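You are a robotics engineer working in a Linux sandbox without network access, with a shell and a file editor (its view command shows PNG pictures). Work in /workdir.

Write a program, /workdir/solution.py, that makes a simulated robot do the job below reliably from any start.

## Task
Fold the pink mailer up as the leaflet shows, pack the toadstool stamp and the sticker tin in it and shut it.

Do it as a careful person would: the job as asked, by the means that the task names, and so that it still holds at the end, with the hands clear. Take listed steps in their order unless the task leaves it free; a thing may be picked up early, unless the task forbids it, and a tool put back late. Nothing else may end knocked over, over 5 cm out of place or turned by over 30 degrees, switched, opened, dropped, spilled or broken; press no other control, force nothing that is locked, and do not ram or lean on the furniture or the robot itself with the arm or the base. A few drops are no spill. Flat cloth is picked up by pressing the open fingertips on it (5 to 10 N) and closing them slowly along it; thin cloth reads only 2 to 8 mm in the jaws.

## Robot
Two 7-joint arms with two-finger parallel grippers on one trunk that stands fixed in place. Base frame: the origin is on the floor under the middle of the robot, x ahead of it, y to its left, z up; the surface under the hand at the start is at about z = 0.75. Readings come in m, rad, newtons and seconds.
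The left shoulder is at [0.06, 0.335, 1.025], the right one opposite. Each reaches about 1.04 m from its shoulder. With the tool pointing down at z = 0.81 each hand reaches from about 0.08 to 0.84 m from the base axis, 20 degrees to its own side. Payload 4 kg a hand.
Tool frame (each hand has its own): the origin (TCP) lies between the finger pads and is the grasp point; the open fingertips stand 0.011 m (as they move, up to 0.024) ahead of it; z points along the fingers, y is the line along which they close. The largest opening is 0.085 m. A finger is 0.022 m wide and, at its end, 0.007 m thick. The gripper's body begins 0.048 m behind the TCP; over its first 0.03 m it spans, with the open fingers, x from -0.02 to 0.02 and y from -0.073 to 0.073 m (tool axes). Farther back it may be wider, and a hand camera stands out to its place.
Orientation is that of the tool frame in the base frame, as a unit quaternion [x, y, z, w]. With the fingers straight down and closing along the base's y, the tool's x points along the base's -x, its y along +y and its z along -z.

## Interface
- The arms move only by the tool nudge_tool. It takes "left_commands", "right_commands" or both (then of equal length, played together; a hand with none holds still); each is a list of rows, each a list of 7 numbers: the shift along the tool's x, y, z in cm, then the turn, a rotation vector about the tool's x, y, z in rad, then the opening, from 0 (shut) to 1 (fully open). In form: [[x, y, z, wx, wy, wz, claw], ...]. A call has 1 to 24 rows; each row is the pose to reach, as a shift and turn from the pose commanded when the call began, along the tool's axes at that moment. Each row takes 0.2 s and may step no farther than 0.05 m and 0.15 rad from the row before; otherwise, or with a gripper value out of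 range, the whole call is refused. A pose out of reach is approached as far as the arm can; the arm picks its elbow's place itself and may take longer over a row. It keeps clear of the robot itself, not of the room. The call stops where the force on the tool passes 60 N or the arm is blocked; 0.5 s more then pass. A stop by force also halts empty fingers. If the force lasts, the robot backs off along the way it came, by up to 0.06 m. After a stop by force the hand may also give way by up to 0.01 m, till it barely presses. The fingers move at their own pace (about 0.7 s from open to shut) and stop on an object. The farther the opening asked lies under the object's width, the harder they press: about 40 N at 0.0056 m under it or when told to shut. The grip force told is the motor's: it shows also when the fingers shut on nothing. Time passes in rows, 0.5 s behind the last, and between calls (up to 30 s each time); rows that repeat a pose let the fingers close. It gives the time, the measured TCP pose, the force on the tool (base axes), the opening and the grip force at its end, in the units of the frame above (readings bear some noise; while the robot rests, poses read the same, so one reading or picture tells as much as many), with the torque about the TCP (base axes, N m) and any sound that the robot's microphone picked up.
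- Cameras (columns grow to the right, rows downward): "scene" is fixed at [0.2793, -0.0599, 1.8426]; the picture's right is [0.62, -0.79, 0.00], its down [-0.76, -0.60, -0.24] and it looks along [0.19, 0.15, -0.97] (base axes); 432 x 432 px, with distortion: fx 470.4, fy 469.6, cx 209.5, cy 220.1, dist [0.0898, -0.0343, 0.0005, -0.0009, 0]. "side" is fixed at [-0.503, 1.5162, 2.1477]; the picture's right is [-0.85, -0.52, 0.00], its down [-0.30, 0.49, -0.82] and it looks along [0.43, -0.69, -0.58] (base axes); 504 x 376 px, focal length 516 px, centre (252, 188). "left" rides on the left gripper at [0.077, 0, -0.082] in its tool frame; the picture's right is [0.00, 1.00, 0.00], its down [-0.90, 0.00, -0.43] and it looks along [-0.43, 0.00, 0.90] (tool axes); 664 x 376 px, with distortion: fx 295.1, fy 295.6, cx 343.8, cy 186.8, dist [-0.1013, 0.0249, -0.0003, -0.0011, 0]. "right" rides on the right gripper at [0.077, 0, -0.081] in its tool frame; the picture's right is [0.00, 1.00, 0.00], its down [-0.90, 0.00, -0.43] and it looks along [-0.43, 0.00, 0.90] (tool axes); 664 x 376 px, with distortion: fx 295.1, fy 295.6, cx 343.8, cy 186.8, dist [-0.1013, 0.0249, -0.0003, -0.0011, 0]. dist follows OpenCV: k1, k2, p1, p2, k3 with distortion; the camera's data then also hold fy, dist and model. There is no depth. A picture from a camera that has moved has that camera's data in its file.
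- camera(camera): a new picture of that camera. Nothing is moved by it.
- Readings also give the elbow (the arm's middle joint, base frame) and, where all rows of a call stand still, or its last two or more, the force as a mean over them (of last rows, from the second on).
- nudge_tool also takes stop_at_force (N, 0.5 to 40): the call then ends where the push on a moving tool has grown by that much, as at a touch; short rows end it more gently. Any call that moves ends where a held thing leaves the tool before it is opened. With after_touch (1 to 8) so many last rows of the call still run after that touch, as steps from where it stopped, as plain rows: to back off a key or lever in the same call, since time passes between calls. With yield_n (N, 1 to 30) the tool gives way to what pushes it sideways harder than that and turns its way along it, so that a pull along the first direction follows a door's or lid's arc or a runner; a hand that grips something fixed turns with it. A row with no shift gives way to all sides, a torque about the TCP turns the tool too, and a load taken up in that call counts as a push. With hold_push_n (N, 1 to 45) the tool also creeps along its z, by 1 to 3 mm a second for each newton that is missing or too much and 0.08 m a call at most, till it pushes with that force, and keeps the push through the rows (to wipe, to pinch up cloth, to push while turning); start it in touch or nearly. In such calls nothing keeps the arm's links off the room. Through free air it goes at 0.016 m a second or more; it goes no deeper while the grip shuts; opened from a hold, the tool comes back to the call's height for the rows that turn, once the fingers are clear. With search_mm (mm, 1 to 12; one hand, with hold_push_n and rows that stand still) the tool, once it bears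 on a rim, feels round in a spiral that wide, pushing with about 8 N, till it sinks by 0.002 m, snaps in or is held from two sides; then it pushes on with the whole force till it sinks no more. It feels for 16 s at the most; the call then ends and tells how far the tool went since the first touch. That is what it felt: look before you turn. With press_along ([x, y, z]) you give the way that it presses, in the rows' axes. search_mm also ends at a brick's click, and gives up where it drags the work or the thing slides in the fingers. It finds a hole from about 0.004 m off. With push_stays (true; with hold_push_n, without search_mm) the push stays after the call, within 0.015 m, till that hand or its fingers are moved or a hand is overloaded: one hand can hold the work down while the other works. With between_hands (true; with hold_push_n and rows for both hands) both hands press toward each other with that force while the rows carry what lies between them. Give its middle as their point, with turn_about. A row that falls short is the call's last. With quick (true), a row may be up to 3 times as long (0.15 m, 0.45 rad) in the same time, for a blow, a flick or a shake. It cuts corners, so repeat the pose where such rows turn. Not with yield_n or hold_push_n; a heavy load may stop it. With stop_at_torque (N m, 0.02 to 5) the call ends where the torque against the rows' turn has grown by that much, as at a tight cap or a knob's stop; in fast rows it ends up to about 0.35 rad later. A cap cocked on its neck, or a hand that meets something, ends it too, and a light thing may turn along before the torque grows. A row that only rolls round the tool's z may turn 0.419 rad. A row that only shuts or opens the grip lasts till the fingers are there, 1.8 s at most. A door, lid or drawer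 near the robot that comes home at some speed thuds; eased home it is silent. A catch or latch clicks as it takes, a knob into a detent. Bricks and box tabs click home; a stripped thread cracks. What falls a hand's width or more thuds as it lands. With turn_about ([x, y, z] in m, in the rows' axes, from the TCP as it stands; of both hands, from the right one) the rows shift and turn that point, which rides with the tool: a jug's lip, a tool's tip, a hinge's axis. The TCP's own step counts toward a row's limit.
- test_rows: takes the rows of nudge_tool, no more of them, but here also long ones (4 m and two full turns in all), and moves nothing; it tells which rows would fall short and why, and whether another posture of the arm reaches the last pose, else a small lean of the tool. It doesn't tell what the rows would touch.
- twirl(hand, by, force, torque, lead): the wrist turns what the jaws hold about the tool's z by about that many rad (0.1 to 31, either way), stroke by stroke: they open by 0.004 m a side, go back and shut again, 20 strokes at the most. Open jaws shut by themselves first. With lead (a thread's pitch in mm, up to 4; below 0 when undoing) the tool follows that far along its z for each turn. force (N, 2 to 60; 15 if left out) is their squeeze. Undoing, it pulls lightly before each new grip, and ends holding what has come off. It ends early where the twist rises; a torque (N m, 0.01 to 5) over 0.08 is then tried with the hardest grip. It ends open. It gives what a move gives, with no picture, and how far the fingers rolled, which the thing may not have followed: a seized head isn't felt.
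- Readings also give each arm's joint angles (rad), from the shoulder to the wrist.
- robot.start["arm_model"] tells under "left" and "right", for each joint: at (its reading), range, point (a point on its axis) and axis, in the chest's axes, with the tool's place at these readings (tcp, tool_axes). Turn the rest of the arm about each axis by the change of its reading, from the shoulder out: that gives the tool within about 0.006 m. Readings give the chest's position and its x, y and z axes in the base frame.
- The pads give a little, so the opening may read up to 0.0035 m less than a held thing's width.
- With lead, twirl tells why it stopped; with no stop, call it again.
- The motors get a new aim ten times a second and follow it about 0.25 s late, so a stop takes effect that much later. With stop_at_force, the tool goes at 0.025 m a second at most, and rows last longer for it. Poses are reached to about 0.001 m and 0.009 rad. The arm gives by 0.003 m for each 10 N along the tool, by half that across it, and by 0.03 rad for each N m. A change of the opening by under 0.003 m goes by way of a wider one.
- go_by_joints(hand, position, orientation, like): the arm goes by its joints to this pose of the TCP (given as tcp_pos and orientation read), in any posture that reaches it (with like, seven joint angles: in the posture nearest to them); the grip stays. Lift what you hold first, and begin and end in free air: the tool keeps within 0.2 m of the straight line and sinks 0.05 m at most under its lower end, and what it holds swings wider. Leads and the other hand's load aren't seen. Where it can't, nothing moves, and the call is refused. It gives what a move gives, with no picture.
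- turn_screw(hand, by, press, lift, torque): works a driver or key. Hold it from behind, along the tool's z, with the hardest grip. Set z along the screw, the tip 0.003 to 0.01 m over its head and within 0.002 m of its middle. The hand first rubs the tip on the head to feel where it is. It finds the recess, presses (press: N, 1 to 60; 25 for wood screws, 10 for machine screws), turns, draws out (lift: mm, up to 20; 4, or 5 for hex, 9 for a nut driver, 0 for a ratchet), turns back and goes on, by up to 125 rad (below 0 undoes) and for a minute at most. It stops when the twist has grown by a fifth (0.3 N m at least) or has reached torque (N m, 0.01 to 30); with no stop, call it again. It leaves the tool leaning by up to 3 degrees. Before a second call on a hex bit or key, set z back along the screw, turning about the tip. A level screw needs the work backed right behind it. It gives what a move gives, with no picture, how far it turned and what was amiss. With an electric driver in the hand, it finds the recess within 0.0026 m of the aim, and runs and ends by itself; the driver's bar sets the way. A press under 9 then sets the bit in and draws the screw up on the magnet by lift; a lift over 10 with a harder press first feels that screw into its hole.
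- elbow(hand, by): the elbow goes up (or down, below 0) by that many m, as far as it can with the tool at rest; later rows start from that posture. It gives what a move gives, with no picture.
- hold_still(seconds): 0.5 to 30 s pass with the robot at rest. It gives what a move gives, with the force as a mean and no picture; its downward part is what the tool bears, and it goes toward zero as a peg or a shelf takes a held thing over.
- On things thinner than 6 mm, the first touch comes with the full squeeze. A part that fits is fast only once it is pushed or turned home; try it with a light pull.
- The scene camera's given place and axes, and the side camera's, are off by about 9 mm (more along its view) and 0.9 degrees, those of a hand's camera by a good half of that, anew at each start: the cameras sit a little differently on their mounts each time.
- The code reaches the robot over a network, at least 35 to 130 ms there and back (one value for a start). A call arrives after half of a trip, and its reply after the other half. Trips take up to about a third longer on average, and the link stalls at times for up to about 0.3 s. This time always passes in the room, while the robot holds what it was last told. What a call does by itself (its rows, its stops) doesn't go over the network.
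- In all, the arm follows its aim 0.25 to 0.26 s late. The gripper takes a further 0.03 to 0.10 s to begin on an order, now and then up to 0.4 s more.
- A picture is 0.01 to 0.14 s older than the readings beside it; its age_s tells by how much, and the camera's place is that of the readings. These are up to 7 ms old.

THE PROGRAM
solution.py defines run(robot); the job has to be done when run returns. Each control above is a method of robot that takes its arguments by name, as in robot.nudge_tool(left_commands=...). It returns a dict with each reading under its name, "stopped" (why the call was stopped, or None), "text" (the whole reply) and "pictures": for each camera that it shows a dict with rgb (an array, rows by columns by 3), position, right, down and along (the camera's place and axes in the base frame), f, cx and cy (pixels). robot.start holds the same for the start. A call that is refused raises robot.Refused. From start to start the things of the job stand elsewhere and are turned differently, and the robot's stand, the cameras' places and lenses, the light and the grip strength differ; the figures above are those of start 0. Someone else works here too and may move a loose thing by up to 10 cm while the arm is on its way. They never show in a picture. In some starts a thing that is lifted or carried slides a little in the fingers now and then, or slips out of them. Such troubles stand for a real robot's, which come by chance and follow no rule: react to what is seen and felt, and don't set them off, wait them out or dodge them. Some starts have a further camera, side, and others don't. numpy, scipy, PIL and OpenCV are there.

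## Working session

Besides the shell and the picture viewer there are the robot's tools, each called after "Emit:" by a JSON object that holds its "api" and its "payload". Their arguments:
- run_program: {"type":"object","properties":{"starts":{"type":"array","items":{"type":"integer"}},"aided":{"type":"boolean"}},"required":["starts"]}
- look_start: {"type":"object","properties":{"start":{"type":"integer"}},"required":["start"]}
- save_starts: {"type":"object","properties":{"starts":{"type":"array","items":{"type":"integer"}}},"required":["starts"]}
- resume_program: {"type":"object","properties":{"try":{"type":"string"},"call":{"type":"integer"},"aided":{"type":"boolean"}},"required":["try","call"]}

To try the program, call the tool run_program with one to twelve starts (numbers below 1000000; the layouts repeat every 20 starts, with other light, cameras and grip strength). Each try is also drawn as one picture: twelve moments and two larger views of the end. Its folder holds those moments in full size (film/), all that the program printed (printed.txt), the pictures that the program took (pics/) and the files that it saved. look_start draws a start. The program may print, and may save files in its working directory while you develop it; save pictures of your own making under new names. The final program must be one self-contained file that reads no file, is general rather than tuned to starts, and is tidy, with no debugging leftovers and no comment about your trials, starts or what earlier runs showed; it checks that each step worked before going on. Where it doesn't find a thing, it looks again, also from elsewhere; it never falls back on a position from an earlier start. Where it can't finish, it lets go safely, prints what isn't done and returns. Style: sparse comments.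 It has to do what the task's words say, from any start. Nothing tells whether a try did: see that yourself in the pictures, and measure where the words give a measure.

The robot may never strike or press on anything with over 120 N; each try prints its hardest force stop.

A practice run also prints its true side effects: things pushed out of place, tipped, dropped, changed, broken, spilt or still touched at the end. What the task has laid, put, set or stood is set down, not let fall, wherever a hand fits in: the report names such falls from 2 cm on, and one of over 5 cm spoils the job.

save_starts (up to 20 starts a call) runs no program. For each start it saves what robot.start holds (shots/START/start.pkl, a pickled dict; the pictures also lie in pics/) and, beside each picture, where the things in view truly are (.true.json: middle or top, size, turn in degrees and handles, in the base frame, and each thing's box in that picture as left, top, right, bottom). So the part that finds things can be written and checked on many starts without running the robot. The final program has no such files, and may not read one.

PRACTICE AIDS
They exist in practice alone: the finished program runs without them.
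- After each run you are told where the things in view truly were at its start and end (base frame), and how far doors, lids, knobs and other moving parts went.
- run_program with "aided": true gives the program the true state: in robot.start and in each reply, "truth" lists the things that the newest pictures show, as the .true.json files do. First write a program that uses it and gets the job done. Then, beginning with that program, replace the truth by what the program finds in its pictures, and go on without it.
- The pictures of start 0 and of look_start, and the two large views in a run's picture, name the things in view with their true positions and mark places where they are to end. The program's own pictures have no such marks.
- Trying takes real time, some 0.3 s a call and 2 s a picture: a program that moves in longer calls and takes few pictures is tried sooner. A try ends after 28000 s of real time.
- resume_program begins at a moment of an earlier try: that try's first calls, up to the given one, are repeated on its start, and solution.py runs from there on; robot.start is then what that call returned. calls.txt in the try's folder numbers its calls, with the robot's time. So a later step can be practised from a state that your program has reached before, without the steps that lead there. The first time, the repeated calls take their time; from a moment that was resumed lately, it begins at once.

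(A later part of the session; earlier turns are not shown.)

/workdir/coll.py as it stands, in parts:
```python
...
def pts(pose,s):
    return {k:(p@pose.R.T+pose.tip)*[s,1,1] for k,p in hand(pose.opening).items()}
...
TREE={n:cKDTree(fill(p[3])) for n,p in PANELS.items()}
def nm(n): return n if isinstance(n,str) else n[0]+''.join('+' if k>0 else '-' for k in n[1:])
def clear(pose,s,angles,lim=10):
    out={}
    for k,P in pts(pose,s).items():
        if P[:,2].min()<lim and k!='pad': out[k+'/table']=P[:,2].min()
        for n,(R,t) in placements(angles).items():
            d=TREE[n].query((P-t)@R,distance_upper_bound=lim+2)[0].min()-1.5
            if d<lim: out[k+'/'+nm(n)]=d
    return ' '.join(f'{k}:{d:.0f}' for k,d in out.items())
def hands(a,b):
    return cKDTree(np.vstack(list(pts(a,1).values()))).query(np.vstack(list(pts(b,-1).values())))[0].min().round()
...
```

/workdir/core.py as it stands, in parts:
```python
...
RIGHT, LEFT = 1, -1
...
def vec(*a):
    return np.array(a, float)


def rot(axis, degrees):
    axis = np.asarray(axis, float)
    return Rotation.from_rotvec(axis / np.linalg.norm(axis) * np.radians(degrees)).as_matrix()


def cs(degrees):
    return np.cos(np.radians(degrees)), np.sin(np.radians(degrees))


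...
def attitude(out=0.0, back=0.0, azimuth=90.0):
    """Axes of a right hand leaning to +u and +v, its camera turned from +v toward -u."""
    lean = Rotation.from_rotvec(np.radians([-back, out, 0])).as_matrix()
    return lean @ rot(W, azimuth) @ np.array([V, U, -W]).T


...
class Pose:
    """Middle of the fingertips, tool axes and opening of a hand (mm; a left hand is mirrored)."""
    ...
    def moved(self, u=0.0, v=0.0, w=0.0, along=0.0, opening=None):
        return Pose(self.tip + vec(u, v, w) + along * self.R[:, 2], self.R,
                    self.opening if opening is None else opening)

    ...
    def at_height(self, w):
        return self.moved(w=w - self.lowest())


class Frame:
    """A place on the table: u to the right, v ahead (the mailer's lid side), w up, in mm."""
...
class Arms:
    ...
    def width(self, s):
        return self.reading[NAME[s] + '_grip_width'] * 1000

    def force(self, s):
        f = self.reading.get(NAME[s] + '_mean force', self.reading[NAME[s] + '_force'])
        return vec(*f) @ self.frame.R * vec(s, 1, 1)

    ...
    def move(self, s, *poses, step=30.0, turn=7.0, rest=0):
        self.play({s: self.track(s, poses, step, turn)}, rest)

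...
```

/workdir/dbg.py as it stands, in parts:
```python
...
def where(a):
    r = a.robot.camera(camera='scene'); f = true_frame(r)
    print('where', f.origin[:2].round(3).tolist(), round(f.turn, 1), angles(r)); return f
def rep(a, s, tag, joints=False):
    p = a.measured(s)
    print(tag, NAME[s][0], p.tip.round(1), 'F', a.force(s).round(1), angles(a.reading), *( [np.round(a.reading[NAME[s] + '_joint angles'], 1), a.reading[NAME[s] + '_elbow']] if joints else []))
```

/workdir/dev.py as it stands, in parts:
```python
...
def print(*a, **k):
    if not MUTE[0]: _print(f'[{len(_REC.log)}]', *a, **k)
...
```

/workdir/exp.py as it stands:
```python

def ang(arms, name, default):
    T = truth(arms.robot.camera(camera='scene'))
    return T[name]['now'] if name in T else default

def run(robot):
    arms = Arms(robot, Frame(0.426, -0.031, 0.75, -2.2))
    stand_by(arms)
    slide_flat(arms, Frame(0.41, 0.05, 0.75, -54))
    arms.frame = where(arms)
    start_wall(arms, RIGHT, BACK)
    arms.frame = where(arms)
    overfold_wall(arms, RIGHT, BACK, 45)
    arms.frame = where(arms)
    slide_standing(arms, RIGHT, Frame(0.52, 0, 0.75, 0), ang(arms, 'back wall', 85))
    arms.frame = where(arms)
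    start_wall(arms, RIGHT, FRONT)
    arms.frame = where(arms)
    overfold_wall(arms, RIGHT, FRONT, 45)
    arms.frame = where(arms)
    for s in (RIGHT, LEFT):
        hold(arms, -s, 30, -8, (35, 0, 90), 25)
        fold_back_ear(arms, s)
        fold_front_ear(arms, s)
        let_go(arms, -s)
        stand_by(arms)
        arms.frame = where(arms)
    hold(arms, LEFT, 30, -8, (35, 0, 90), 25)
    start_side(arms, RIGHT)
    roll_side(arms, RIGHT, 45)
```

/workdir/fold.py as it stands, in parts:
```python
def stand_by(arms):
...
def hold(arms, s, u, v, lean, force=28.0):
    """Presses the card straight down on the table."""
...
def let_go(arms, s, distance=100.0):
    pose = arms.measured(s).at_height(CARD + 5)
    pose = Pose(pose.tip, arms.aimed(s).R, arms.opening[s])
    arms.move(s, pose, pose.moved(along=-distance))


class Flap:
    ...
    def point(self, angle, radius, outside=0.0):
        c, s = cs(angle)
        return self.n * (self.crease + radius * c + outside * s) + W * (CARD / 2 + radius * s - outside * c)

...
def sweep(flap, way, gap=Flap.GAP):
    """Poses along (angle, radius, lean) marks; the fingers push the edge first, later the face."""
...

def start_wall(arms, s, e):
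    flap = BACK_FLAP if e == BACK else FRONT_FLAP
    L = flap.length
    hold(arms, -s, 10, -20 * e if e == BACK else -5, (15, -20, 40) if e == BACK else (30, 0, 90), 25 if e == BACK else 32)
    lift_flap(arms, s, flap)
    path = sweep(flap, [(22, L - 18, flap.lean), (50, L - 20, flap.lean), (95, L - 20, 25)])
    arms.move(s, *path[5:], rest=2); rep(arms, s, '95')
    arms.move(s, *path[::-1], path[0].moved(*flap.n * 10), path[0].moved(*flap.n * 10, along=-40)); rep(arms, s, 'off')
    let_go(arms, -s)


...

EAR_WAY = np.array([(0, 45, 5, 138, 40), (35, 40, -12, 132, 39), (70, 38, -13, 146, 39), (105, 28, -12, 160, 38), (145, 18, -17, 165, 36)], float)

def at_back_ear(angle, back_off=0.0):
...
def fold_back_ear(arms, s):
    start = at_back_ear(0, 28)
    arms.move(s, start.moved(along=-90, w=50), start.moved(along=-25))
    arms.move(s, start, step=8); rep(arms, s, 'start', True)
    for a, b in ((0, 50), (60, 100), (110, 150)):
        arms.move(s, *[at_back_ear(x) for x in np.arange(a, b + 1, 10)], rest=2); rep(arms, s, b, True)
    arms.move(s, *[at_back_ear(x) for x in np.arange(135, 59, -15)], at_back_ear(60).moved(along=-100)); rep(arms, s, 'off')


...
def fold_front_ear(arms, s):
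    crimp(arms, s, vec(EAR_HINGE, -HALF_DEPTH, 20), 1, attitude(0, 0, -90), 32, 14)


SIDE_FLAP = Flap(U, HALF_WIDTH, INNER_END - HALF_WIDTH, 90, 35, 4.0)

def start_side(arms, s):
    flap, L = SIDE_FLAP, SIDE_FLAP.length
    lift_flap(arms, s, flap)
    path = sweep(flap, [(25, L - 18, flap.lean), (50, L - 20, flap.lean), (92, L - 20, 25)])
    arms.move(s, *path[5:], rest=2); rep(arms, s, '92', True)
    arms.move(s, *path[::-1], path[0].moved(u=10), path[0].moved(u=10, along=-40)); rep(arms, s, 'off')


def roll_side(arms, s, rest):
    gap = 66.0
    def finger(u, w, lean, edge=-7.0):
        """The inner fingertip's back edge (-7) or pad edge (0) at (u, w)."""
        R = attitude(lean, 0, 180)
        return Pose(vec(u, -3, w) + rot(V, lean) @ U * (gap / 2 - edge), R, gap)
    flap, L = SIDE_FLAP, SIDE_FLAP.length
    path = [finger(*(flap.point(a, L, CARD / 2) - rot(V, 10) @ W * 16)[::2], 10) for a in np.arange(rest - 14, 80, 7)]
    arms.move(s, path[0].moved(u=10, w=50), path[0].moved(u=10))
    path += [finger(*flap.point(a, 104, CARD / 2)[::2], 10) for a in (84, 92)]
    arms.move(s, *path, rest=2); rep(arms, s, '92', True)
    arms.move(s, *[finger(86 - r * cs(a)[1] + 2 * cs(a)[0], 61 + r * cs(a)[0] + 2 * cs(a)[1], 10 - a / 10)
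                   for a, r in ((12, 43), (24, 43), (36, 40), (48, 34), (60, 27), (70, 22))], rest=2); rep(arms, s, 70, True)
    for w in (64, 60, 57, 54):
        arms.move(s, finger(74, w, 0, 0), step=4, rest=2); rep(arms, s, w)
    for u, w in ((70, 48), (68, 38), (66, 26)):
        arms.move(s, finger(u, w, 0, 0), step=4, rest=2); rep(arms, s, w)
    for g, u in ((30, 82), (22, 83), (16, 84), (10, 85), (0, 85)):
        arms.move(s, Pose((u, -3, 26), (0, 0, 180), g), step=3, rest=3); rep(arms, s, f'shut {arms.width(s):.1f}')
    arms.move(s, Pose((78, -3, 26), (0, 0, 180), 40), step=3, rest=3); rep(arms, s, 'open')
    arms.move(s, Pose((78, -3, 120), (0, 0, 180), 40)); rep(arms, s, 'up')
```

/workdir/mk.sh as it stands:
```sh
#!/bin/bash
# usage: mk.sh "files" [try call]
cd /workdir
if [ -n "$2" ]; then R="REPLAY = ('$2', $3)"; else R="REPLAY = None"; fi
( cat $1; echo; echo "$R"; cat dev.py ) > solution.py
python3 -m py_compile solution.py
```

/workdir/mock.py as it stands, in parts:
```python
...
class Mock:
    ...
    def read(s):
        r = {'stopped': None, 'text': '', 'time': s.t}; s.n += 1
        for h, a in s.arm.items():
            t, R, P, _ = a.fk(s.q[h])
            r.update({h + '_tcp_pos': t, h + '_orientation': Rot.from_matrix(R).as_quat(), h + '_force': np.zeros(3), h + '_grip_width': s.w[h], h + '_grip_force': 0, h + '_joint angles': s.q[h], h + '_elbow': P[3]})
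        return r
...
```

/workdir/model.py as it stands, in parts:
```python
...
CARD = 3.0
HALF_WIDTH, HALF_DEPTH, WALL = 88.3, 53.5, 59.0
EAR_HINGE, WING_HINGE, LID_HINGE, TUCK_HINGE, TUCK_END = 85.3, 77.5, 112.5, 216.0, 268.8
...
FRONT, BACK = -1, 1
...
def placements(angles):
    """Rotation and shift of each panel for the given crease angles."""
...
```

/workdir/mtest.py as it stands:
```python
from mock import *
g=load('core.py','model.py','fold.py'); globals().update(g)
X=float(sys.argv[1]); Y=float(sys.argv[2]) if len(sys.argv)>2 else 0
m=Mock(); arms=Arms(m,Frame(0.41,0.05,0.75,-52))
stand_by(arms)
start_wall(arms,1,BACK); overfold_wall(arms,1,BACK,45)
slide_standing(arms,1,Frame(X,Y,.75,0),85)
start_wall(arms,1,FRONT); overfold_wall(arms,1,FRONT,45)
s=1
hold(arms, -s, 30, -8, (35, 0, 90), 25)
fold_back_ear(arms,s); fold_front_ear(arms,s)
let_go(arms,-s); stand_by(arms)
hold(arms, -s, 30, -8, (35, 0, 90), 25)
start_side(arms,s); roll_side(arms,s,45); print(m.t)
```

View /workdir/runs/023_start5/film.png

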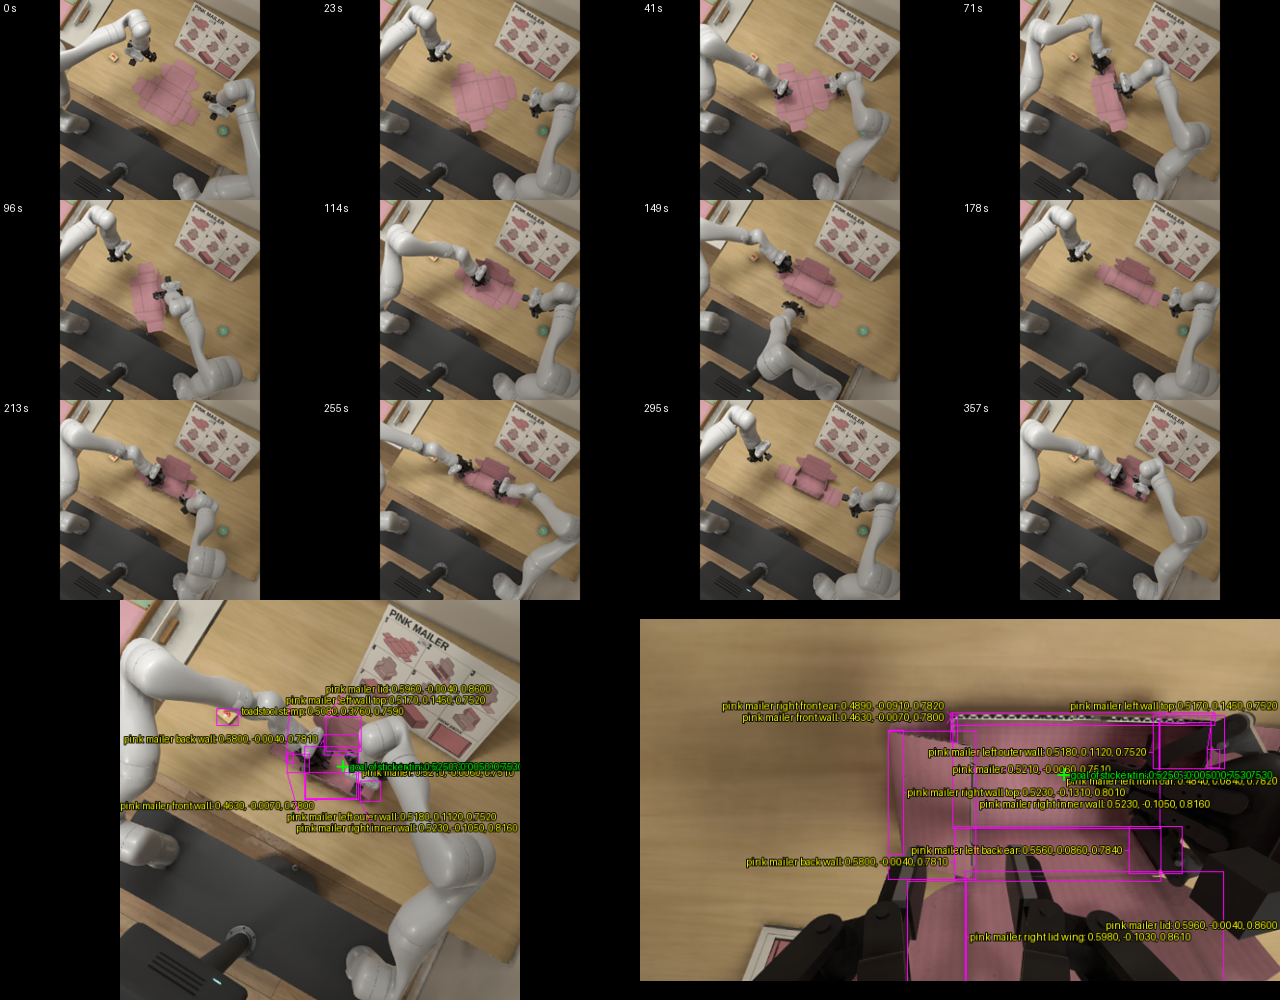

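```bash
cd /workdir
cat > t1.py <<'EOF'
exec(open('earopt.py').read().split("if __name__")[0]); exec(open('fold.py').read())
EAR_WAY=np.vstack([EAR_WAY,(172,12,-20,165,36)])
ang={('wall',1):89,('wall',-1):88}; ang.update({('ear',s,e):93 for s in (1,-1) for e in (1,-1)})
A=placements(ang)
others=[at_back_ear(150),at_back_ear(172),Pose((53,-48,20),(0,0,-90),14),Pose((70,-55,20),(0,0,-90),60),Pose((72,-3,45),(0,0,180),66),Pose((85,-3,20),(0,0,180),10)]
T=[cKDTree(np.vstack(list(pts(p,1).values()))) for p in others]
res=[]
for u,v,o,b,az in itertools.product((0,10,20,30,40),(-10,0,10),(15,20,25,30),(-12,-6,0),(60,90,120,150)):
    p=Pose((u,v,0),(o,b,az)).at_height(3); H=pts(p,-1); P=np.vstack([H[k][::3] for k in H])
    c=min((TREE[n].query((P-t)@R,distance_upper_bound=25)[0].min()-1.5,nm(n)) for n,(R,t) in A.items() if n!='base' and n[0] not in('outer','top','inner'))
    if c[0]<3: continue
    d=[round(min(40,t.query(P,distance_upper_bound=40)[0].min())) for t in T]
    res.append((min(c[0]*1.5,min(d)),(u,v,o,b,az),round(c[0]),c[1],d))
res.sort(reverse=True)
for r in res[:10]: print(r[1:])
EOF
python3 t1.py
```

```text
((20, 10, 15, -6, 150), 5, 'lid', [7, 1, 1, 18, 1, 2])
((20, 0, 15, 0, 150), 4, 'lid', [7, 2, 3, 20, 1, 2])
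((10, 10, 20, -6, 150), 4, 'ear--', [6, 1, 4, 19, 1, 2])
((10, 10, 15, -6, 150), 5, 'lid', [2, 1, 2, 8, 1, 2])
((10, 0, 20, 0, 150), 4, 'lid', [6, 1, 3, 20, 1, 2])
((10, -10, 15, 0, 150), 5, 'wall-', [1, 1, 1, 9, 1, 2])
((0, 10, 15, -12, 150), 4, 'wall-', [1, 1, 1, 3, 1, 1])
((0, 0, 20, 0, 150), 4, 'lid', [2, 1, 1, 10, 1, 1])
((0, 0, 15, -6, 150), 6, 'wall-', [1, 1, 1, 2, 1, 1])
((10, 10, 15, -12, 150), 4, 'wall-', [1, 0, 1, 7, 1, 1])
```

```bash
cd /workdir && sed -i 's/itertools.product((0,10,20,30,40),(-10,0,10),(15,20,25,30),(-12,-6,0),(60,90,120,150))/itertools.product((35,45,55),(-10,-4,4,10),(5,10,15,20),(-15,-10,-5),(-110,-90,-70,-45,0,45))/' t1.py && python3 t1.py
```

```text
(no output)
```

```bash
cd /workdir && cat > t2.py <<'EOF'
exec(open('t1.py').read().split("res=[]")[0])
for q in [(50,-8,15,-5,-90),(40,0,10,-10,-90),(40,5,15,-10,-45),(45,-5,10,-5,0),(45,-5,10,-5,180),(40,-5,15,-5,160)]:
    p=Pose((q[0],q[1],0),q[2:]).at_height(3); H=pts(p,-1); P=np.vstack([H[k][::3] for k in H])
    print(q,clear(p,-1,ang,12),[round(min(40,t.query(P,distance_upper_bound=40)[0].min())) for t in T])
EOF
python3 t2.py
```

```text
(50, -8, 15, -5, -90) pad/base:0 finger/wall-:8 finger/ear--:4 finger/ear-+:6 link/wall-:-0 link/lid:6 link/ear--:-1 link/ear-+:4 link/wing-:6 [40, 40, 40, 40, 40, 40]
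(40, 0, 10, -10, -90) pad/base:0 finger/wall-:11 link/wall-:0 link/lid:5 link/wing-:6 [40, 29, 33, 40, 29, 40]
(40, 5, 15, -10, -45) pad/base:0 finger/ear--:-1 link/wall-:1 link/lid:6 link/ear--:-1 cam/wing-:-1 [34, 17, 33, 40, 13, 29]
(45, -5, 10, -5, 0) pad/base:0 finger/ear--:-1 finger/ear-+:1 link/ear--:0 link/ear-+:11 cam/lid:-1 cam/tuck:7 cam/wing-:-1 [19, 3, 20, 36, 4, 19]
(45, -5, 10, -5, 180) pad/base:0 finger/ear--:-1 finger/ear-+:1 link/ear--:0 link/ear-+:11 [19, 3, 20, 36, 4, 19]
(40, -5, 15, -5, 160) pad/base:0 finger/ear--:-1 finger/ear-+:9 link/wall-:11 link/ear--:-1 link/ear-+:12 [21, 7, 21, 36, 5, 20]
```

```bash
cd /workdir && python3 - <<'EOF'
s=open('fold.py').read()
s=s.replace("(145, 18, -17, 165, 36)]","(145, 18, -17, 165, 36), (172, 14, -20, 165, 36)]")
s=s.replace("((0, 50), (60, 100), (110, 150))","((0, 100), (110, 170))").replace("np.arange(135, 59, -15)], at_back_ear(60)","np.arange(160, 69, -15)], at_back_ear(70)")
a=s.index("def roll_side")
s=s[:a]+'''def hold_ear(arms, s):
    """Pinches a back ear and presses it down, which holds the back wall upright."""
    grip = Pose((86, 26, 26), (5, -3, 180), 44)
    arms.move(s, grip.moved(w=110), grip); rep(arms, s, 'at ear', True)
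    grip = grip.moved(opening=0)
    arms.move(s, grip, rest=4); rep(arms, s, f'ear {arms.width(s):.1f}')
    crease, turn = vec(0, HALF_DEPTH, CARD / 2), rot(U, 12)
    grip = Pose(crease + turn @ (grip.tip - crease), turn @ grip.R)
    arms.move(s, grip, turn=3, rest=2); rep(arms, s, 'turned')
    for _ in range(2):
        grip = grip.moved(*np.clip((arms.force(s) - 12 * W) * vec(0.5, 0.5, 0.4), -5, 5))
        arms.move(s, grip, rest=3); rep(arms, s, 'pressed')


def right_front_wall(arms, s):
    poke = Pose((40, -60, 42), (0, 0, 150))
    arms.move(s, poke.moved(v=-30, w=70), poke.moved(v=-30))
    arms.move(s, poke, step=8, rest=2); rep(arms, s, 'poke')
    arms.move(s, poke.moved(v=-30), poke.moved(v=-30, w=100))


def roll_side(arms, s, rest):
    gap = 66.0
    def finger(u, w, lean, edge=-7.0):
        """The inner fingertip's back edge (-7) or pad edge (0) at (u, w)."""
        R = attitude(lean, -3, 180)
        return Pose(vec(u, -3, w) + rot(V, lean) @ U * (gap / 2 - edge), R, gap)
    flap, L = SIDE_FLAP, SIDE_FLAP.length
    path = [finger(*(flap.point(a, L, CARD / 2) - rot(V, 10) @ W * 16)[::2], 10) for a in np.arange(rest - 14, 80, 7)]
    arms.move(s, path[0].moved(u=10, w=70), path[0].moved(u=10))
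    path += [finger(*flap.point(a, 108, CARD / 2)[::2], 10) for a in (84, 92)]
    arms.move(s, *path, rest=2); rep(arms, s, '92', True)
    def rolled(a, r=48):
        c, n = cs(a)
        return finger(85 - r * n + 2 * c, 62 + r * c + 2 * n, 10, np.interp(a, (70, 110), (-7, 0)))
    for part in ((12, 24, 36, 48), (60, 72), (84, 96), (108, 120), (132, 144)):
        arms.move(s, *map(rolled, part), rest=2); rep(arms, s, f'{part[-1]} g{arms.width(s):.0f}')
    for g, u in ((34, 80), (22, 83), (16, 84), (10, 85), (0, 85)):
        arms.move(s, Pose((u, -3, 22), (0, -3, 180), g), step=3, rest=3); rep(arms, s, f'shut {arms.width(s):.1f}')
    arms.move(s, Pose((85, -3, 16), (0, -3, 180), 0), step=3, rest=3); rep(arms, s, f'down {arms.width(s):.1f}')
    arms.move(s, Pose((78, -3, 22), (0, -3, 180), 40), step=3, rest=3); rep(arms, s, 'open')
    arms.move(s, Pose((78, -3, 120), (0, -3, 180), 40)); rep(arms, s, 'up')
'''
open('fold.py','w').write(s)
s=open('exp.py').read()
a=s.index("    for s in (RIGHT, LEFT):")
s=s[:a]+'''    for s in (RIGHT, LEFT):
        hold(arms, -s, 150, -10, (20, 0, 90), 25)
        fold_back_ear(arms, s)
        fold_front_ear(arms, s)
        let_go(arms, -s)
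        stand_by(arms)
        arms.frame = where(arms)
    for s in (RIGHT, LEFT):
        hold(arms, -s, 15, 0, (22, -2, 90), 22)
        start_side(arms, s)
        let_go(arms, -s, 150)
        stand_by(arms)
        arms.frame = where(arms)
    hold_ear(arms, LEFT)
    right_front_wall(arms, RIGHT)
    roll_side(arms, RIGHT, 45)
'''
open('exp.py','w').write(s)
s=open('mtest.py').read()
s=s[:s.index("start_wall")]+'''arms.frame=Frame(X,Y,.75,0)
hold(arms, -1, 150, -10, (20, 0, 90), 25);fold_back_ear(arms,1); fold_front_ear(arms,1); let_go(arms,-1); stand_by(arms)
hold(arms, -1, 15, 0, (22, -2, 90), 22); start_side(arms,1); let_go(arms,-1,150); stand_by(arms)
hold_ear(arms,-1); right_front_wall(arms,1); roll_side(arms,1,45)
'''
open('mtest.py','w').write(s)
EOF
python3 mtest.py 0.52; cat > t2.py <<'EOF'
exec(open('t1.py').read().split("res=[]")[0])
ang={('wall',1):80,('wall',-1):83}; ang.update({('ear',s,e):92 for s in (1,-1) for e in (1,-1)}); ang['outer',-1]=45
for q in [(15,0,22,-2,90),(15,5,15,0,90),(20,5,15,0,-90)]:
    p=Pose((q[0],q[1],0),q[2:]).at_height(3)
    print(q,clear(p,-1,ang,12), hands(sweep(SIDE_FLAP,[(92,105,25),(92,105,25)])[0],p))
ang['wall',1]=90
g=Pose((86,22,20),(5,-15,180),3); print(clear(g,-1,ang,15),[hands(Pose((u,-3,w),(10,-3,180),66),g) for u,w in ((65,55),(75,35))])
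print(clear(Pose((65,-3,55),(10,-3,180),66),1,ang,15))
EOF
python3 t2.py
```

```text
  8 r fold_back_ear:184 ey=0.51
  9 r fold_back_ear:185 ey=0.49
  10 r fold_back_ear:187 q6=0.11 ey=0.52
  11 r fold_back_ear:187 q6=0.08
  12 r fold_back_ear:188 q6=0.08 ey=0.51
  13 r fold_back_ear:188 ey=0.54
  14 r fold_front_ear:210/crimp:200 ey=0.53
  17 r fold_front_ear:210/crimp:202 ey=0.10
  18 r fold_front_ear:210/crimp:204 ey=0.09
  19 r fold_front_ear:210/crimp:205 ey=0.09
  38 r start_side:218/lift_flap:99 ey=0.52
  elbow right start_side:218/lift_flap:99 [-0.5  0.9 -0.6  1.8 -0.1  0.6  1.7]
  40 r start_side:218/lift_flap:99 ey=0.52
  41 r start_side:218/lift_flap:101 ey=0.52
  43 r start_side:221 ey=0.52
  elbow right start_side:221 [-0.5  0.9 -0.5  1.8 -0.3  0.7  2. ]
  45 r start_side:221 ey=0.49
  47 r stand_by:5 ey=0.49
(15, 0, 22, -2, 90) pad/base:0 link/wall-:8 link/lid:5 link/wing-:11 55.0
(15, 5, 15, 0, 90) pad/base:0 link/wall+:9 link/lid:-1 38.0
(20, 5, 15, 0, -90) pad/base:0 link/wall+:9 link/lid:-1 link/wing-:10 78.0
pad/base:14 pad/ear--:13 pad/ear-+:-1 pad/outer-:5 finger/ear--:9 finger/ear-+:-1 finger/outer-:14 finger/top-:13 finger/inner-:13 link/inner-:10 [np.float64(39.0), np.float64(49.0)]
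pad/ear+-:12 pad/ear++:13
```

```bash
cd /workdir && sed -i 's/Pose((86, 26, 26), (5, -3, 180), 44)/Pose((86, 26, 32), (0, -3, 180), 28)/' fold.py && ./mk.sh "core.py model.py dbg.py fold.py exp.py" 022_start5 79
```

```text
(no output)
```

Emit:
{"api": "resume_program", "payload": {"try": "022_start5", "call": 79, "aided": true}}

```text
start 5: the program ran to its end; ended at 426 s after 108 calls; force stops 0; side effects: mailer left back ear is still touched; picture: runs/024_start5/film.png
truly, at the start (base frame, m): pink mailer middle [0.426, -0.031, 0.751], turned -92.0 degrees; toadstool stamp middle [0.508, 0.376, 0.759], turned -102.0 degrees; pink mailer inside top [0.43, -0.031, 0.753], turned -92.0 degrees; sticker tin middle [0.428, -0.413, 0.758], turned -43.0 degrees; pink mailer right inner wall middle [0.419, -0.214, 0.751], turned to 0.0 degrees (shut 90.0, open 0.0); pink mailer left inner wall middle [0.433, 0.152, 0.751], turned to 0.0 degrees (shut 90.0, open 0.0); pink mailer left back ear middle [0.512, 0.074, 0.751], turned to 0.0 degrees (shut 90.0, open 0.0); pink mailer left wall top middle [0.432, 0.12, 0.751], turned to 0.0 degrees (shut 90.0, open 0.0); pink mailer right wall top middle [0.42, -0.182, 0.751], turned to 0.0 degrees (shut 90.0, open 0.0); pink mailer left outer wall middle [0.431, 0.087, 0.751], turned to -0.0 degrees (shut 90.0, open 0.0); pink mailer right back ear middle [0.503, -0.142, 0.751], turned to 0.0 degrees (shut 90.0, open 0.0); pink mailer left lid wing middle [0.595, 0.061, 0.751], turned to 0.0 degrees (shut 90.0, open 0.0); pink mailer right outer wall middle [0.421, -0.149, 0.751], turned to -0.0 degrees (shut 90.0, open 0.0); pink mailer right lid wing middle [0.587, -0.136, 0.751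], turned to 0.0 degrees (shut 90.0, open 0.0); pink mailer right front ear middle [0.34, -0.136, 0.751], turned to -0.0 degrees (shut 90.0, open 0.0); pink mailer left front ear middle [0.349, 0.081, 0.751], turned to -0.0 degrees (shut 90.0, open 0.0)
truly, at the end (base frame, m): pink mailer middle [0.583, -0.009, 0.752], turned -85.0 degrees; toadstool stamp middle [0.508, 0.376, 0.759], turned -102.0 degrees; pink mailer inside top [0.587, -0.008, 0.753], turned -85.0 degrees; sticker tin middle [0.428, -0.413, 0.758], turned -43.0 degrees; pink mailer left back ear middle [0.607, 0.08, 0.781], turned to 86.4 degrees (shut 90.0, open 0.0); pink mailer left outer wall middle [0.572, 0.109, 0.752], turned to 0.1 degrees (shut 90.0, open 0.0); pink mailer left front ear middle [0.521, 0.094, 0.78], turned to 9.7 degrees (shut 90.0, open 0.0); pink mailer left lid wing middle [0.633, 0.095, 0.863], turned to -0.0 degrees (shut 90.0, open 0.0); pink mailer left wall top middle [0.569, 0.141, 0.753], turned to 22.4 degrees (shut 90.0, open 0.0); pink mailer right lid wing middle [0.652, -0.101, 0.863], turned to 0.0 degrees (shut 90.0, open 0.0); pink mailer back wall middle [0.638, -0.004, 0.781], turned to 86.7 degrees (shut 90.0, open 0.0); pink mailer left inner wall middle [0.566, 0.171, 0.765], turned to -0.6 degrees (shut 90.0, open 0.0); pink mailer lid middle [0.643, -0.003, 0.862], turned to 0.4 degrees (shut 90.0, open 0.0); pink mailer front wall middle [0.527, -0.014, 0.781], turned to 85.3 degrees (shut 90.0, open 0.0); pink mailer tuck flap middle [0.646, -0.003, 0.94], turned to 0.6 degrees (shut 90.0, open 0.0); pink mailer right back ear middle [0.623, -0.091, 0.781], turned to 88.5 degrees (shut 90.0, open 0.0)
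truly, parts that move: pink mailer right inner wall turns from 90 (shut) to 0 (open) degrees: 0 at the start, -0.5 to 7.4 on the way, -0.5 at the end; pink mailer left inner wall turns from 90 (shut) to 0 (open) degrees: 0 at the start, -0.6 to 12 on the way, -0.6 at the end; pink mailer left back ear turns from 90 (shut) to 0 (open) degrees: 0 at the start, -14.2 to 165.1 on the way, 86.4 at the end; pink mailer left wall top turns from 90 (shut) to 0 (open) degrees: 0 at the start, -0.9 to 53.9 on the way, 22.4 at the end; pink mailer right wall top turns from 90 (shut) to 0 (open) degrees: 0 at the start, -0.8 to 18.7 on the way, 18.6 at the end; pink mailer left outer wall turns from 90 (shut) to 0 (open) degrees: -0 at the start, -4.1 to 10.3 on the way, 0.1 at the end; pink mailer right back ear turns from 90 (shut) to 0 (open) degrees: 0 at the start, -14.2 to 164.9 on the way, 88.5 at the end; pink mailer left lid wing turns from 90 (shut) to 0 (open) degrees: 0 at the start, 0 to 0 on the way, -0 at the end
1  1.  -0.1] 577,-6 2 t0 bw=74 fw=68 lbe=86 lwt=22 rbe=88 rfe=3 rwt=19
[164] where [0.577, -0.006] 1.7 577,-6 2 t0 lbe=86 lfe=10 lwt=22 rbe=88 rfe=3 rwt=19
[165] at ear l [84.9 27.8 33.3] F [0.5 0.9 0.2] 577,-6 2 t0 bw=74 fw=68 lbe=86 lfe=10 lwt=22 rbe=88 [ 0.2  0.9 -0.5  1.3  0.5  1.   2.4] [0.3875, 0.2639, 1.2787]
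[166] ear 2.8 l [85.5 26.8 32.9] F [ 0.  -0.2  0.1] 577,-6 2 t0 bw=74 fw=68 lbe=90 lfe=10 lwt=22 rbe=88
[167] turned l [85.2 21.  26.6] F [ 0.1 -0.6  1.6] 580,-8 4 t0 bw=86 fw=68 lbe=88 lfe=10 lwt=22 rbe=88
[168] pressed l [85.1 21.3 26.3] F [ 0.6 -2.4  7.8] 581,-8 4 t0 bw=86 fw=68 lbe=88 lfe=10 lwt=22 rbe=88
[169] pressed l [85.1 21.2 26.2] F [-0.2 -0.8  8.4] 581,-8 4 t0 bw=86 fw=68 lbe=88 lfe=10 lwt=22 rbe=88
[171] poke r [ 39.3 -60.1  42.2] F [ 0.1 -0.4  0.2] 583,-9 5 t0 bw=86 fw=90 lbe=87 lfe=10 lwt=22 rbe=88 rfe=3
[174] 92 r [125.1  -2.8 104.2] F [-0.4 -0.1  0. ] 583,-9 5 t0 bw=86 fw=85 lbe=86 lfe=10 lwt=22 rbe=88 rfe=3 [-0.1  0.8 -0.6  1.5  0.3  0.9  2.6] [0.3463, -0.3578, 1.3301]
[175] 48 g66 r [89.  -3.  89.4] F [-0.  -0.1 -0.2] 583,-9 5 t0 bw=86 fw=85 lbe=86 lfe=10 lwt=22 rbe=88 rfe=3
[176] 72 g66 r [78.5 -3.2 71.7] F [ 0.   0.2 -0.2] 583,-9 5 t0 bw=86 fw=85 lbe=86 lfe=10 lwt=22 rbe=88 rfe=3
[177] 96 g66 r [71.5 -3.2 52.9] F [-0.2  0.3 -0. ] 583,-9 5 t0 bw=86 fw=85 lbe=86 lfe=10 lwt=22 rbe=88 rfe=3
[178] 120 g66 r [74.9 -2.9 33.8] F [ 0.3 -0.1 -0.1] 583,-9 5 t0 bw=86 fw=85 lbe=86 lfe=10 lwt=22 rbe=88 rfe=3 rwt=19
[179] 144 g66 r [87.8 -2.8 18.5] F [ 0.1 -0.4 -0.1] 583,-9 5 t0 bw=86 fw=85 lbe=86 lfe=10 lwt=22 rbe=88 rfe=3 rwt=19
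[180] shut 34.0 r [80.4 -2.4 21.7] F [-0.1  0.1  0.3] 583,-9 5 t0 bw=86 fw=85 lbe=86 lfe=10 lwt=22 rbe=88 rfe=3 rwt=19
[181] shut 21.5 r [83.  -2.2 22.5] F [-0.1  0.1 -0.4] 583,-9 5 t0 bw=86 fw=85 lbe=86 lfe=10 lwt=22 rbe=88 rfe=3 rwt=19
[182] shut 16.0 r [84.  -1.8 22.4] F [ 0.1 -0.2  0. ] 583,-9 5 t0 bw=87 fw=85 lbe=86 lfe=10 lwt=22 rbe=88 rfe=3 rwt=19
[183] shut 10.1 r [84.5 -2.9 22.4] F [0.1 0.2 0.1] 583,-9 5 t0 bw=87 fw=85 lbe=86 lfe=10 lwt=22 rbe=88 rfe=3 rwt=19
[184] shut 0.0 r [84.9 -2.9 22.2] F [-0.   0.   0.1] 583,-9 5 t0 bw=87 fw=85 lbe=86 lfe=10 lwt=22 rbe=88 rfe=3 rwt=19
[185] down 0.0 r [85.  -2.8 16.3] F [-0.   0.1  0. ] 583,-9 5 t0 bw=87 fw=85 lbe=86 lfe=10 lwt=22 rbe=88 rfe=3 rwt=19
[186] open r [78.1 -2.9 23.6] F [-0.1 -0.2  0. ] 583,-9 5 t0 bw=87 fw=85 lbe=86 lfe=10 lwt=22 rbe=88 rfe=3 rwt=19
[187] up r [ 79.4  -3.  118.3] F [ 0.8 -0.5  0.1] 583,-9 5 t0 bw=87 fw=85 lbe=86 lfe=10 lwt=22 rbe=88
```

```bash
cd /workdir && sed 's/ \[[-0-9. ]*\] \[[-0-9., ]*\]$//' runs/024_start5/printed.txt | cut -c1-150 | head -48
```

```text
[79] where [0.518, -0.002] 1.6 518,-2 2 t0 lbe=-15 lfe=-17 lwt=1 rbe=-15 rfe=-17
[81] hold l [153.4  -9.5   5.7] F [ 4.1 -3.9 16.7] 519,-3 1 t0 bw=82 fw=85 lbe=-14 lfe=-15
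[82] hold l [153.4  -9.4   5.7] F [ 0.8 -2.4 21.3] 519,-3 1 t0 bw=82 fw=85 lbe=-14 lfe=-15
[83] hold l [153.5  -9.5   5.7] F [-0.5 -1.8 22.9] 519,-3 1 t0 bw=82 fw=85 lbe=-14 lfe=-15
[85] start r [124.7  97.3  14.9] F [-0.1  0.4 -0.4] 519,-3 1 t0 bw=82 lbe=-14 lfe=-15 rbe=-14
[86] 100 r [87.3 16.6 10.4] F [ 1.   0.4 -0. ] 519,-3 1 t0 bw=86 lbe=-14 lfe=-15 rbe=100 rfe=-15
[87] 170 r [53.4 36.8 11.8] F [ 0.  -0.8  0.1] 519,-3 1 t0 bw=73 fw=85 lbe=-14 lfe=-15 rbe=165 rfe=-15
[89] off r [171.6   2.7  88.6] F [ 0.2  0.5 -0.2] 519,-3 1 t0 lbe=-14 lfe=-15 liw=1 rbe=89 rfe=-15
[91] start r [ 115.6 -133.    20.9] F [ 0.8 -0.5 -0.3] 519,-3 1 t0 fw=85 lbe=-14 lfe=-15 liw=1 rbe=89 rfe=-15
[92] 90 r [102.4 -54.5  20.6] F [ 3.7 -2.   1.6] 540,3 8 t1 fw=103 lbe=-14 lfe=-15 rbe=89 rfe=24 row=-4 rwt=2
[93] 135 r [ 86.1 -52.2  21.1] F [19.1 -0.2  3.2] 544,8 9 t0 fw=106 lbe=-14 lfe=-15 rbe=89 rfe=3 rwt=1
[94] pinch 13.5 r [ 53.1 -47.   20.7] F [ 0.3 -0.2  2. ] 543,9 9 t0 bw=73 fw=90 lbe=-14 lfe=-15 liw=1 rbe=89 rfe=3 rwt=1
[96] off r [110.8 -63.9 119.7] F [-0.2 -0.1 -0.1] 547,8 10 t0 bw=73 fw=85 lbe=-14 lfe=-15 liw=1 rbe=89 rfe=3 rwt=1
[102] where [0.547, 0.008] 10.7 547,8 11 t0 lbe=-14 lfe=-15 rfe=3 rwt=1
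[104] hold r [153.3  -9.3   5.9] F [ 1.6 -2.4 14. ] 547,8 11 t0 bw=73 fw=85 rbe=89 rfe=3
[105] hold r [153.3  -9.2   5.8] F [ 1.7 -3.3 20.9] 547,8 11 t0 bw=73 fw=85 rbe=89 rfe=3
[106] hold r [153.3  -9.2   5.9] F [ 0.1 -2.  21.6] 547,8 11 t0 bw=73 fw=85 rbe=89 rfe=3
[108] start l [124.9  97.7  15.4] F [ 0.5 -0.2 -0.2] 547,8 11 t0 bw=73 lbe=-14 rbe=89 rfe=3
[110] 100 l [88.4 15.6 10. ] F [0.8 0.  0.2] 547,8 11 t0 bw=84 lbe=97 lfe=-15 rbe=89 rfe=3
[111] 170 l [52.7 36.2 11.7] F [ 0.3 -0.6  0. ] 547,8 11 t0 bw=74 fw=85 lbe=165 lfe=-15 rbe=89 rfe=3
[113] off l [171.9   4.7  88.9] F [-0.3 -0.3  0.2] 547,8 11 t0 lbe=86 lfe=-15 rbe=89 rfe=3
[115] start l [ 117.3 -131.5   19.9] F [ 0.6 -0.1  0.4] 547,8 11 t0 fw=85 lbe=86 lfe=-15 rbe=89 rfe=3
[116] 90 l [101.9 -54.4  20.3] F [ 5.5 -2.1  1.4] 568,7 4 t1 fw=100 lbe=86 lfe=33 liw=1 low=-4 lwt=2 rbe=89 rfe=3 row=1
[117] 135 l [ 84.  -52.6  19.8] F [17.5  0.4  3.2] 575,1 2 t0 fw=102 lbe=86 lfe=10 liw=1 lwt=1 rbe=89 rfe=3
[118] pinch 13.9 l [ 71.2 -43.9  19.7] F [25.5 -1.7  7. ] 568,-12 6 t0 fw=103 lbe=86 lfe=10 liw=1 lwt=1 rbe=89 rfe=3
[120] off l [110.4 -64.4 119.1] F [-1.8 -0.5  0.3] 577,-7 2 t0 bw=74 fw=85 lbe=86 lfe=10 lwt=1 rbe=89 rfe=3
[126] where [0.576, -0.006] 1.8 576,-6 2 t0 lbe=86 lfe=10 liw=1 lwt=1 rbe=89 rfe=3
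[128] hold l [17.7  0.6  6.4] F [ 3.9 -3.4 13. ] 577,-6 2 t0 bw=74 fw=85 lbe=86 lfe=10 liw=1 lwt=1 rbe=89 rfe=3
[129] hold l [17.7  0.6  6.4] F [ 2.3 -1.7 15.1] 577,-6 2 t0 bw=74 fw=85 lbe=86 lfe=10 liw=1 lwt=1 rbe=89 rfe=3
[130] hold l [17.7  0.6  6.3] F [ 0.4 -1.  18.5] 577,-6 2 t0 bw=74 fw=85 lbe=86 lfe=10 liw=1 lwt=1 rbe=89 rfe=3
[132] down r [232.9  -0.1  -0.3] F [-0.3 -0.1  0.4] 577,-6 2 t0 bw=74 fw=85 lbe=86 lfe=10 lwt=1 rbe=89 rfe=3
[133] in 2.4 r [227.4   0.6  -0.1] F [ 5.4 -0.5  2.7] 577,-6 2 t0 bw=74 fw=85 lbe=86 lfe=10 lwt=1 rbe=89 rfe=3
[134] in 1.5 r [227.4   0.6  -0.2] F [4.1 0.3 2. ] 577,-6 2 t0 bw=74 fw=85 lbe=86 lfe=10 lwt=1 rbe=89 rfe=3
[135] yaw r [226.8  -1.    3.7] F [ 4.8  1.1 -0.3] 577,-6 2 t0 bw=74 fw=85 lbe=86 lfe=10 lwt=1 rbe=89 rfe=3 riw=1 row=3 rwt=1
[136] ramp r [214.9   0.3   8.9] F [ 0.6 -0.1 -0.6] 577,-6 2 t0 bw=74 fw=85 lbe=86 lfe=10 lwt=1 rbe=89 rfe=3 riw=7 row=3 rwt=8
[137] up r [173.8   0.2  68.6] F [0.2 0.1 0.3] 577,-6 2 t0 bw=74 fw=82 lbe=86 lfe=10 rbe=89 rfe=3 rwt=19
[138] 92 r [ 96.   -0.9 101.7] F [-0.2 -0.1  0.1] 577,-6 2 t0 bw=74 fw=82 lbe=86 lfe=10 lwt=1 rbe=89 rfe=3 rwt=19
[139] off r [232.6  -1.3  64.4] F [ 0.1 -0.5  0.5] 577,-6 2 t0 bw=74 fw=82 lbe=86 lfe=10 lwt=1 rbe=89 rfe=3 rwt=19
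[144] where [0.576, -0.006] 1.7 576,-6 2 t0 lbe=86 lfe=10 liw=1 lwt=1 rbe=89 rfe=3 rwt=19
[146] hold r [18.4  1.   6.1] F [ 4.5 -3.  13.5] 577,-5 2 t0 bw=74 fw=82 lbe=86 lfe=10 rbe=89 rfe=3 rwt=19
[147] hold r [18.3  1.1  6.2] F [ 2.  -2.5 16.1] 577,-5 2 t0 bw=74 fw=82 lbe=86 lfe=10 rbe=89 rfe=3 rwt=19
[148] hold r [18.4  1.1  6.1] F [ 0.6 -1.4 17.6] 577,-5 2 t0 bw=74 fw=82 lbe=86 lfe=10 rbe=89 rfe=3 rwt=19
[151] down l [232.9   1.4  -0.2] F [0.5 0.  0.2] 577,-5 2 t0 bw=74 fw=82 lbe=86 lfe=10 liw=1 lwt=1 rbe=88 rfe=3 rwt=19
[152] in 2.4 l [227.5   1.   -0.1] F [ 5.6 -1.3  2.9] 577,-5 2 t0 bw=74 fw=82 lbe=86 lfe=10 liw=1 lwt=1 rbe=88 rfe=3 rwt=19
[153] in 1.4 l [227.5   1.   -0.1] F [ 4.9 -0.6  2.6] 577,-5 2 t0 bw=74 fw=82 lbe=86 lfe=10 liw=1 lwt=1 rbe=88 rfe=3 rwt=19
[154] in 0.9 l [227.6   0.8  -0.1] F [3.3 0.6 0.6] 577,-5 2 t0 bw=74 fw=82 lbe=86 lfe=10 liw=1 lwt=1 rbe=88 rfe=3 rwt=19
[155] yaw l [226.8  -0.4   3.6] F [3.8 0.5 0.7] 577,-5 2 t0 bw=74 fw=82 lbe=86 lfe=10 liw=1 low=3 lwt=2 rbe=88 rfe=3 rwt=19
[156] ramp l [215.4  -0.4  10.8] F [ 0.8 -0.4 -0.3] 577,-6 2 t0 bw=74 fw=80 lbe=86 lfe=10 liw=7 low=4 lwt=7 rbe=88 rfe=3 rwt=19
```

```bash
cd /workdir
python3 - <<'EOF'
s=open('fold.py').read()
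a=s.index("EAR_WAY ="); b=s.index("SIDE_FLAP =")
s=s[:a]+'''# ear's angle, hand's lean outward and backward, camera's azimuth, radius
EAR_WAYS = {BACK: np.array([(0, 45, 5, 138, 40), (35, 40, -12, 132, 39), (70, 38, -13, 146, 39), (105, 28, -12, 160, 38),
                            (145, 18, -17, 165, 36), (172, 14, -20, 165, 36)]),
            FRONT: np.array([(0, 3, -16, 165, 36), (45, 12, -10, 165, 36), (90, 15, 0, 165, 36), (135, 10, 8, 170, 36),
                             (172, 4, 8, 175, 36)])}


def at_ear(e, angle, back_off=0.0):
    way = EAR_WAYS[e]
    *lean, radius = (np.interp(angle, way[:, 0], column) for column in way.T[1:])
    R = attitude(*lean)
    c, s = cs(angle)
    along, push = vec(c, -e * s, 0), vec(-s, -e * c, 0)
    reach = 11 * abs(R[:, 0] @ push) + 7 * abs(R[:, 1] @ push) + CARD / 2 + back_off
    return Pose(vec(EAR_HINGE, e * (HALF_DEPTH + 2.5), 0) + radius * along - reach * push, R).at_height(6)


def fold_ear(arms, s, e):
    start = at_ear(e, 0, 28)
    arms.move(s, start.moved(along=-90, w=40), start.moved(along=-25))
    arms.move(s, start, step=8); rep(arms, s, 'start')
    for a, b in ((0, 40), (50, 100), (110, 170)):
        arms.move(s, *[at_ear(e, x) for x in np.arange(a, b + 1, 10)], rest=2); rep(arms, s, b)
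    arms.move(s, *[at_ear(e, x) for x in np.arange(160, 69, -15)], at_ear(e, 70).moved(along=-100)); rep(arms, s, 'off')


'''+s[b:]
open('fold.py','w').write(s)
for f in ('exp.py','mtest.py'):
    s=open(f).read()
    s=s.replace("fold_back_ear(arms, s)","fold_ear(arms, s, BACK)").replace("fold_front_ear(arms, s)","fold_ear(arms, s, FRONT)")
    s=s.replace("fold_back_ear(arms,1)","fold_ear(arms, 1, BACK)").replace("fold_front_ear(arms,1)","fold_ear(arms, 1, FRONT)")
    open(f,'w').write(s)
s=open('dbg.py').read()
s=s.replace("def rep(a, s, tag, joints=False):","def rep(a, s, tag, joints=False):\n    if tag == 'hold': return\n    joints = False")
open('dbg.py','w').write(s)
EOF
python3 mtest.py 0.52; cat > t1.py <<'EOF'
exec(open('earopt.py').read().split("if __name__")[0]); exec(open('fold.py').read())
for phi in range(0,171,17): print(phi,clear(at_ear(-1,phi),1,{('wall',1):78,('wall',-1):84,('ear',1,1):89,('ear',1,-1):phi},9))
EOF
python3 t1.py; ./mk.sh "core.py model.py dbg.py fold.py exp.py" 022_start5 79
```

```text
  8 r fold_ear:189 ey=0.51
  9 r fold_ear:190 ey=0.50
  10 r fold_ear:192 ey=0.52
  11 r fold_ear:192 q6=0.11 ey=0.51
  12 r fold_ear:192 q6=0.08
  13 r fold_ear:193 q6=0.08 ey=0.51
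  14 r fold_ear:193 ey=0.54
  15 r fold_ear:189 q6=0.17 ey=0.50
  16 r fold_ear:190 q6=0.09
  17 r fold_ear:192 q6=0.14
  37 r start_side:201/lift_flap:99 ey=0.52
  elbow right start_side:201/lift_flap:99 [-0.5  0.9 -0.6  1.8 -0.1  0.6  1.7]
  39 r start_side:201/lift_flap:99 ey=0.52
  40 r start_side:201/lift_flap:101 ey=0.52
  42 r start_side:204 ey=0.52
  elbow right start_side:204 [-0.5  0.9 -0.5  1.8 -0.3  0.7  2. ]
  44 r start_side:204 ey=0.49
  46 r stand_by:5 ey=0.49
0 pad/ear+-:1 finger/wall-:9 finger/ear+-:2
17 pad/ear+-:1 pad/outer+:6 finger/ear+-:-1
34 pad/ear+-:2 pad/outer+:4 finger/wall-:9 finger/ear+-:-1
51 pad/ear+-:1 pad/outer+:3 finger/ear+-:-1
68 pad/ear+-:1 pad/outer+:3 finger/ear+-:-1
85 pad/base:7 pad/ear+-:0 pad/outer+:3 finger/ear+-:-0
102 pad/base:5 pad/ear+-:-0 pad/outer+:3 finger/ear+-:-1
119 pad/base:3 pad/ear+-:-0 pad/outer+:3 finger/ear+-:0
136 pad/base:3 pad/ear+-:-1 finger/ear+-:2
153 pad/base:3 pad/ear+-:-1 finger/ear+-:3
170 pad/base:3 pad/wall-:4 pad/ear+-:-1 finger/ear+-:4
```

```bash
cd /workdir && python3 - <<'EOF'
s=open('fold.py').read()
a=s.index("FRONT: np.array("); b=s.index("def at_ear")
s=s[:a]+'''FRONT: np.array([(0, 5, -18, 180, 39), (45, 16, -13, 195, 39), (90, 24, 0, 180, 39), (135, 12, 9, 160, 38),
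                             (172, 4, 8, 175, 36)])}


'''+s[b:]
open('fold.py','w').write(s)
EOF
python3 mtest.py 0.52 | sed -n 7,14p; python3 t1.py; ./mk.sh "core.py model.py dbg.py fold.py exp.py" 022_start5 79
```

```text
  14 r fold_ear:193 ey=0.54
  15 r fold_ear:189 q6=0.06 ey=0.51
  16 r fold_ear:190 q6=-0.04
  17 r fold_ear:192 q6=0.03
  20 r fold_ear:193 ey=0.48
  22 r stand_by:5 ey=0.48
  37 r start_side:201/lift_flap:99 ey=0.52
  elbow right start_side:201/lift_flap:99 [-0.5  0.9 -0.6  1.8 -0.1  0.6  1.7]
0 pad/ear+-:1 finger/ear+-:6
17 pad/ear+-:1 pad/outer+:6 finger/ear+-:4
34 pad/ear+-:1 pad/outer+:3 finger/ear+-:3
51 pad/ear+-:1 pad/outer+:3 finger/ear+-:1
68 pad/ear+-:1 pad/outer+:3 finger/ear+-:2
85 pad/ear+-:0 pad/outer+:3 finger/ear+-:2
102 pad/base:5 pad/ear+-:0 pad/outer+:3 finger/ear+-:1
119 pad/base:3 pad/ear+-:0 pad/outer+:3 finger/ear+-:2 finger/ear++:8
136 pad/base:3 pad/ear+-:0 finger/ear+-:4
153 pad/base:3 pad/ear+-:-1 finger/ear+-:4
170 pad/base:3 pad/wall-:4 pad/ear+-:-1 finger/wall-:9 finger/ear+-:4
```

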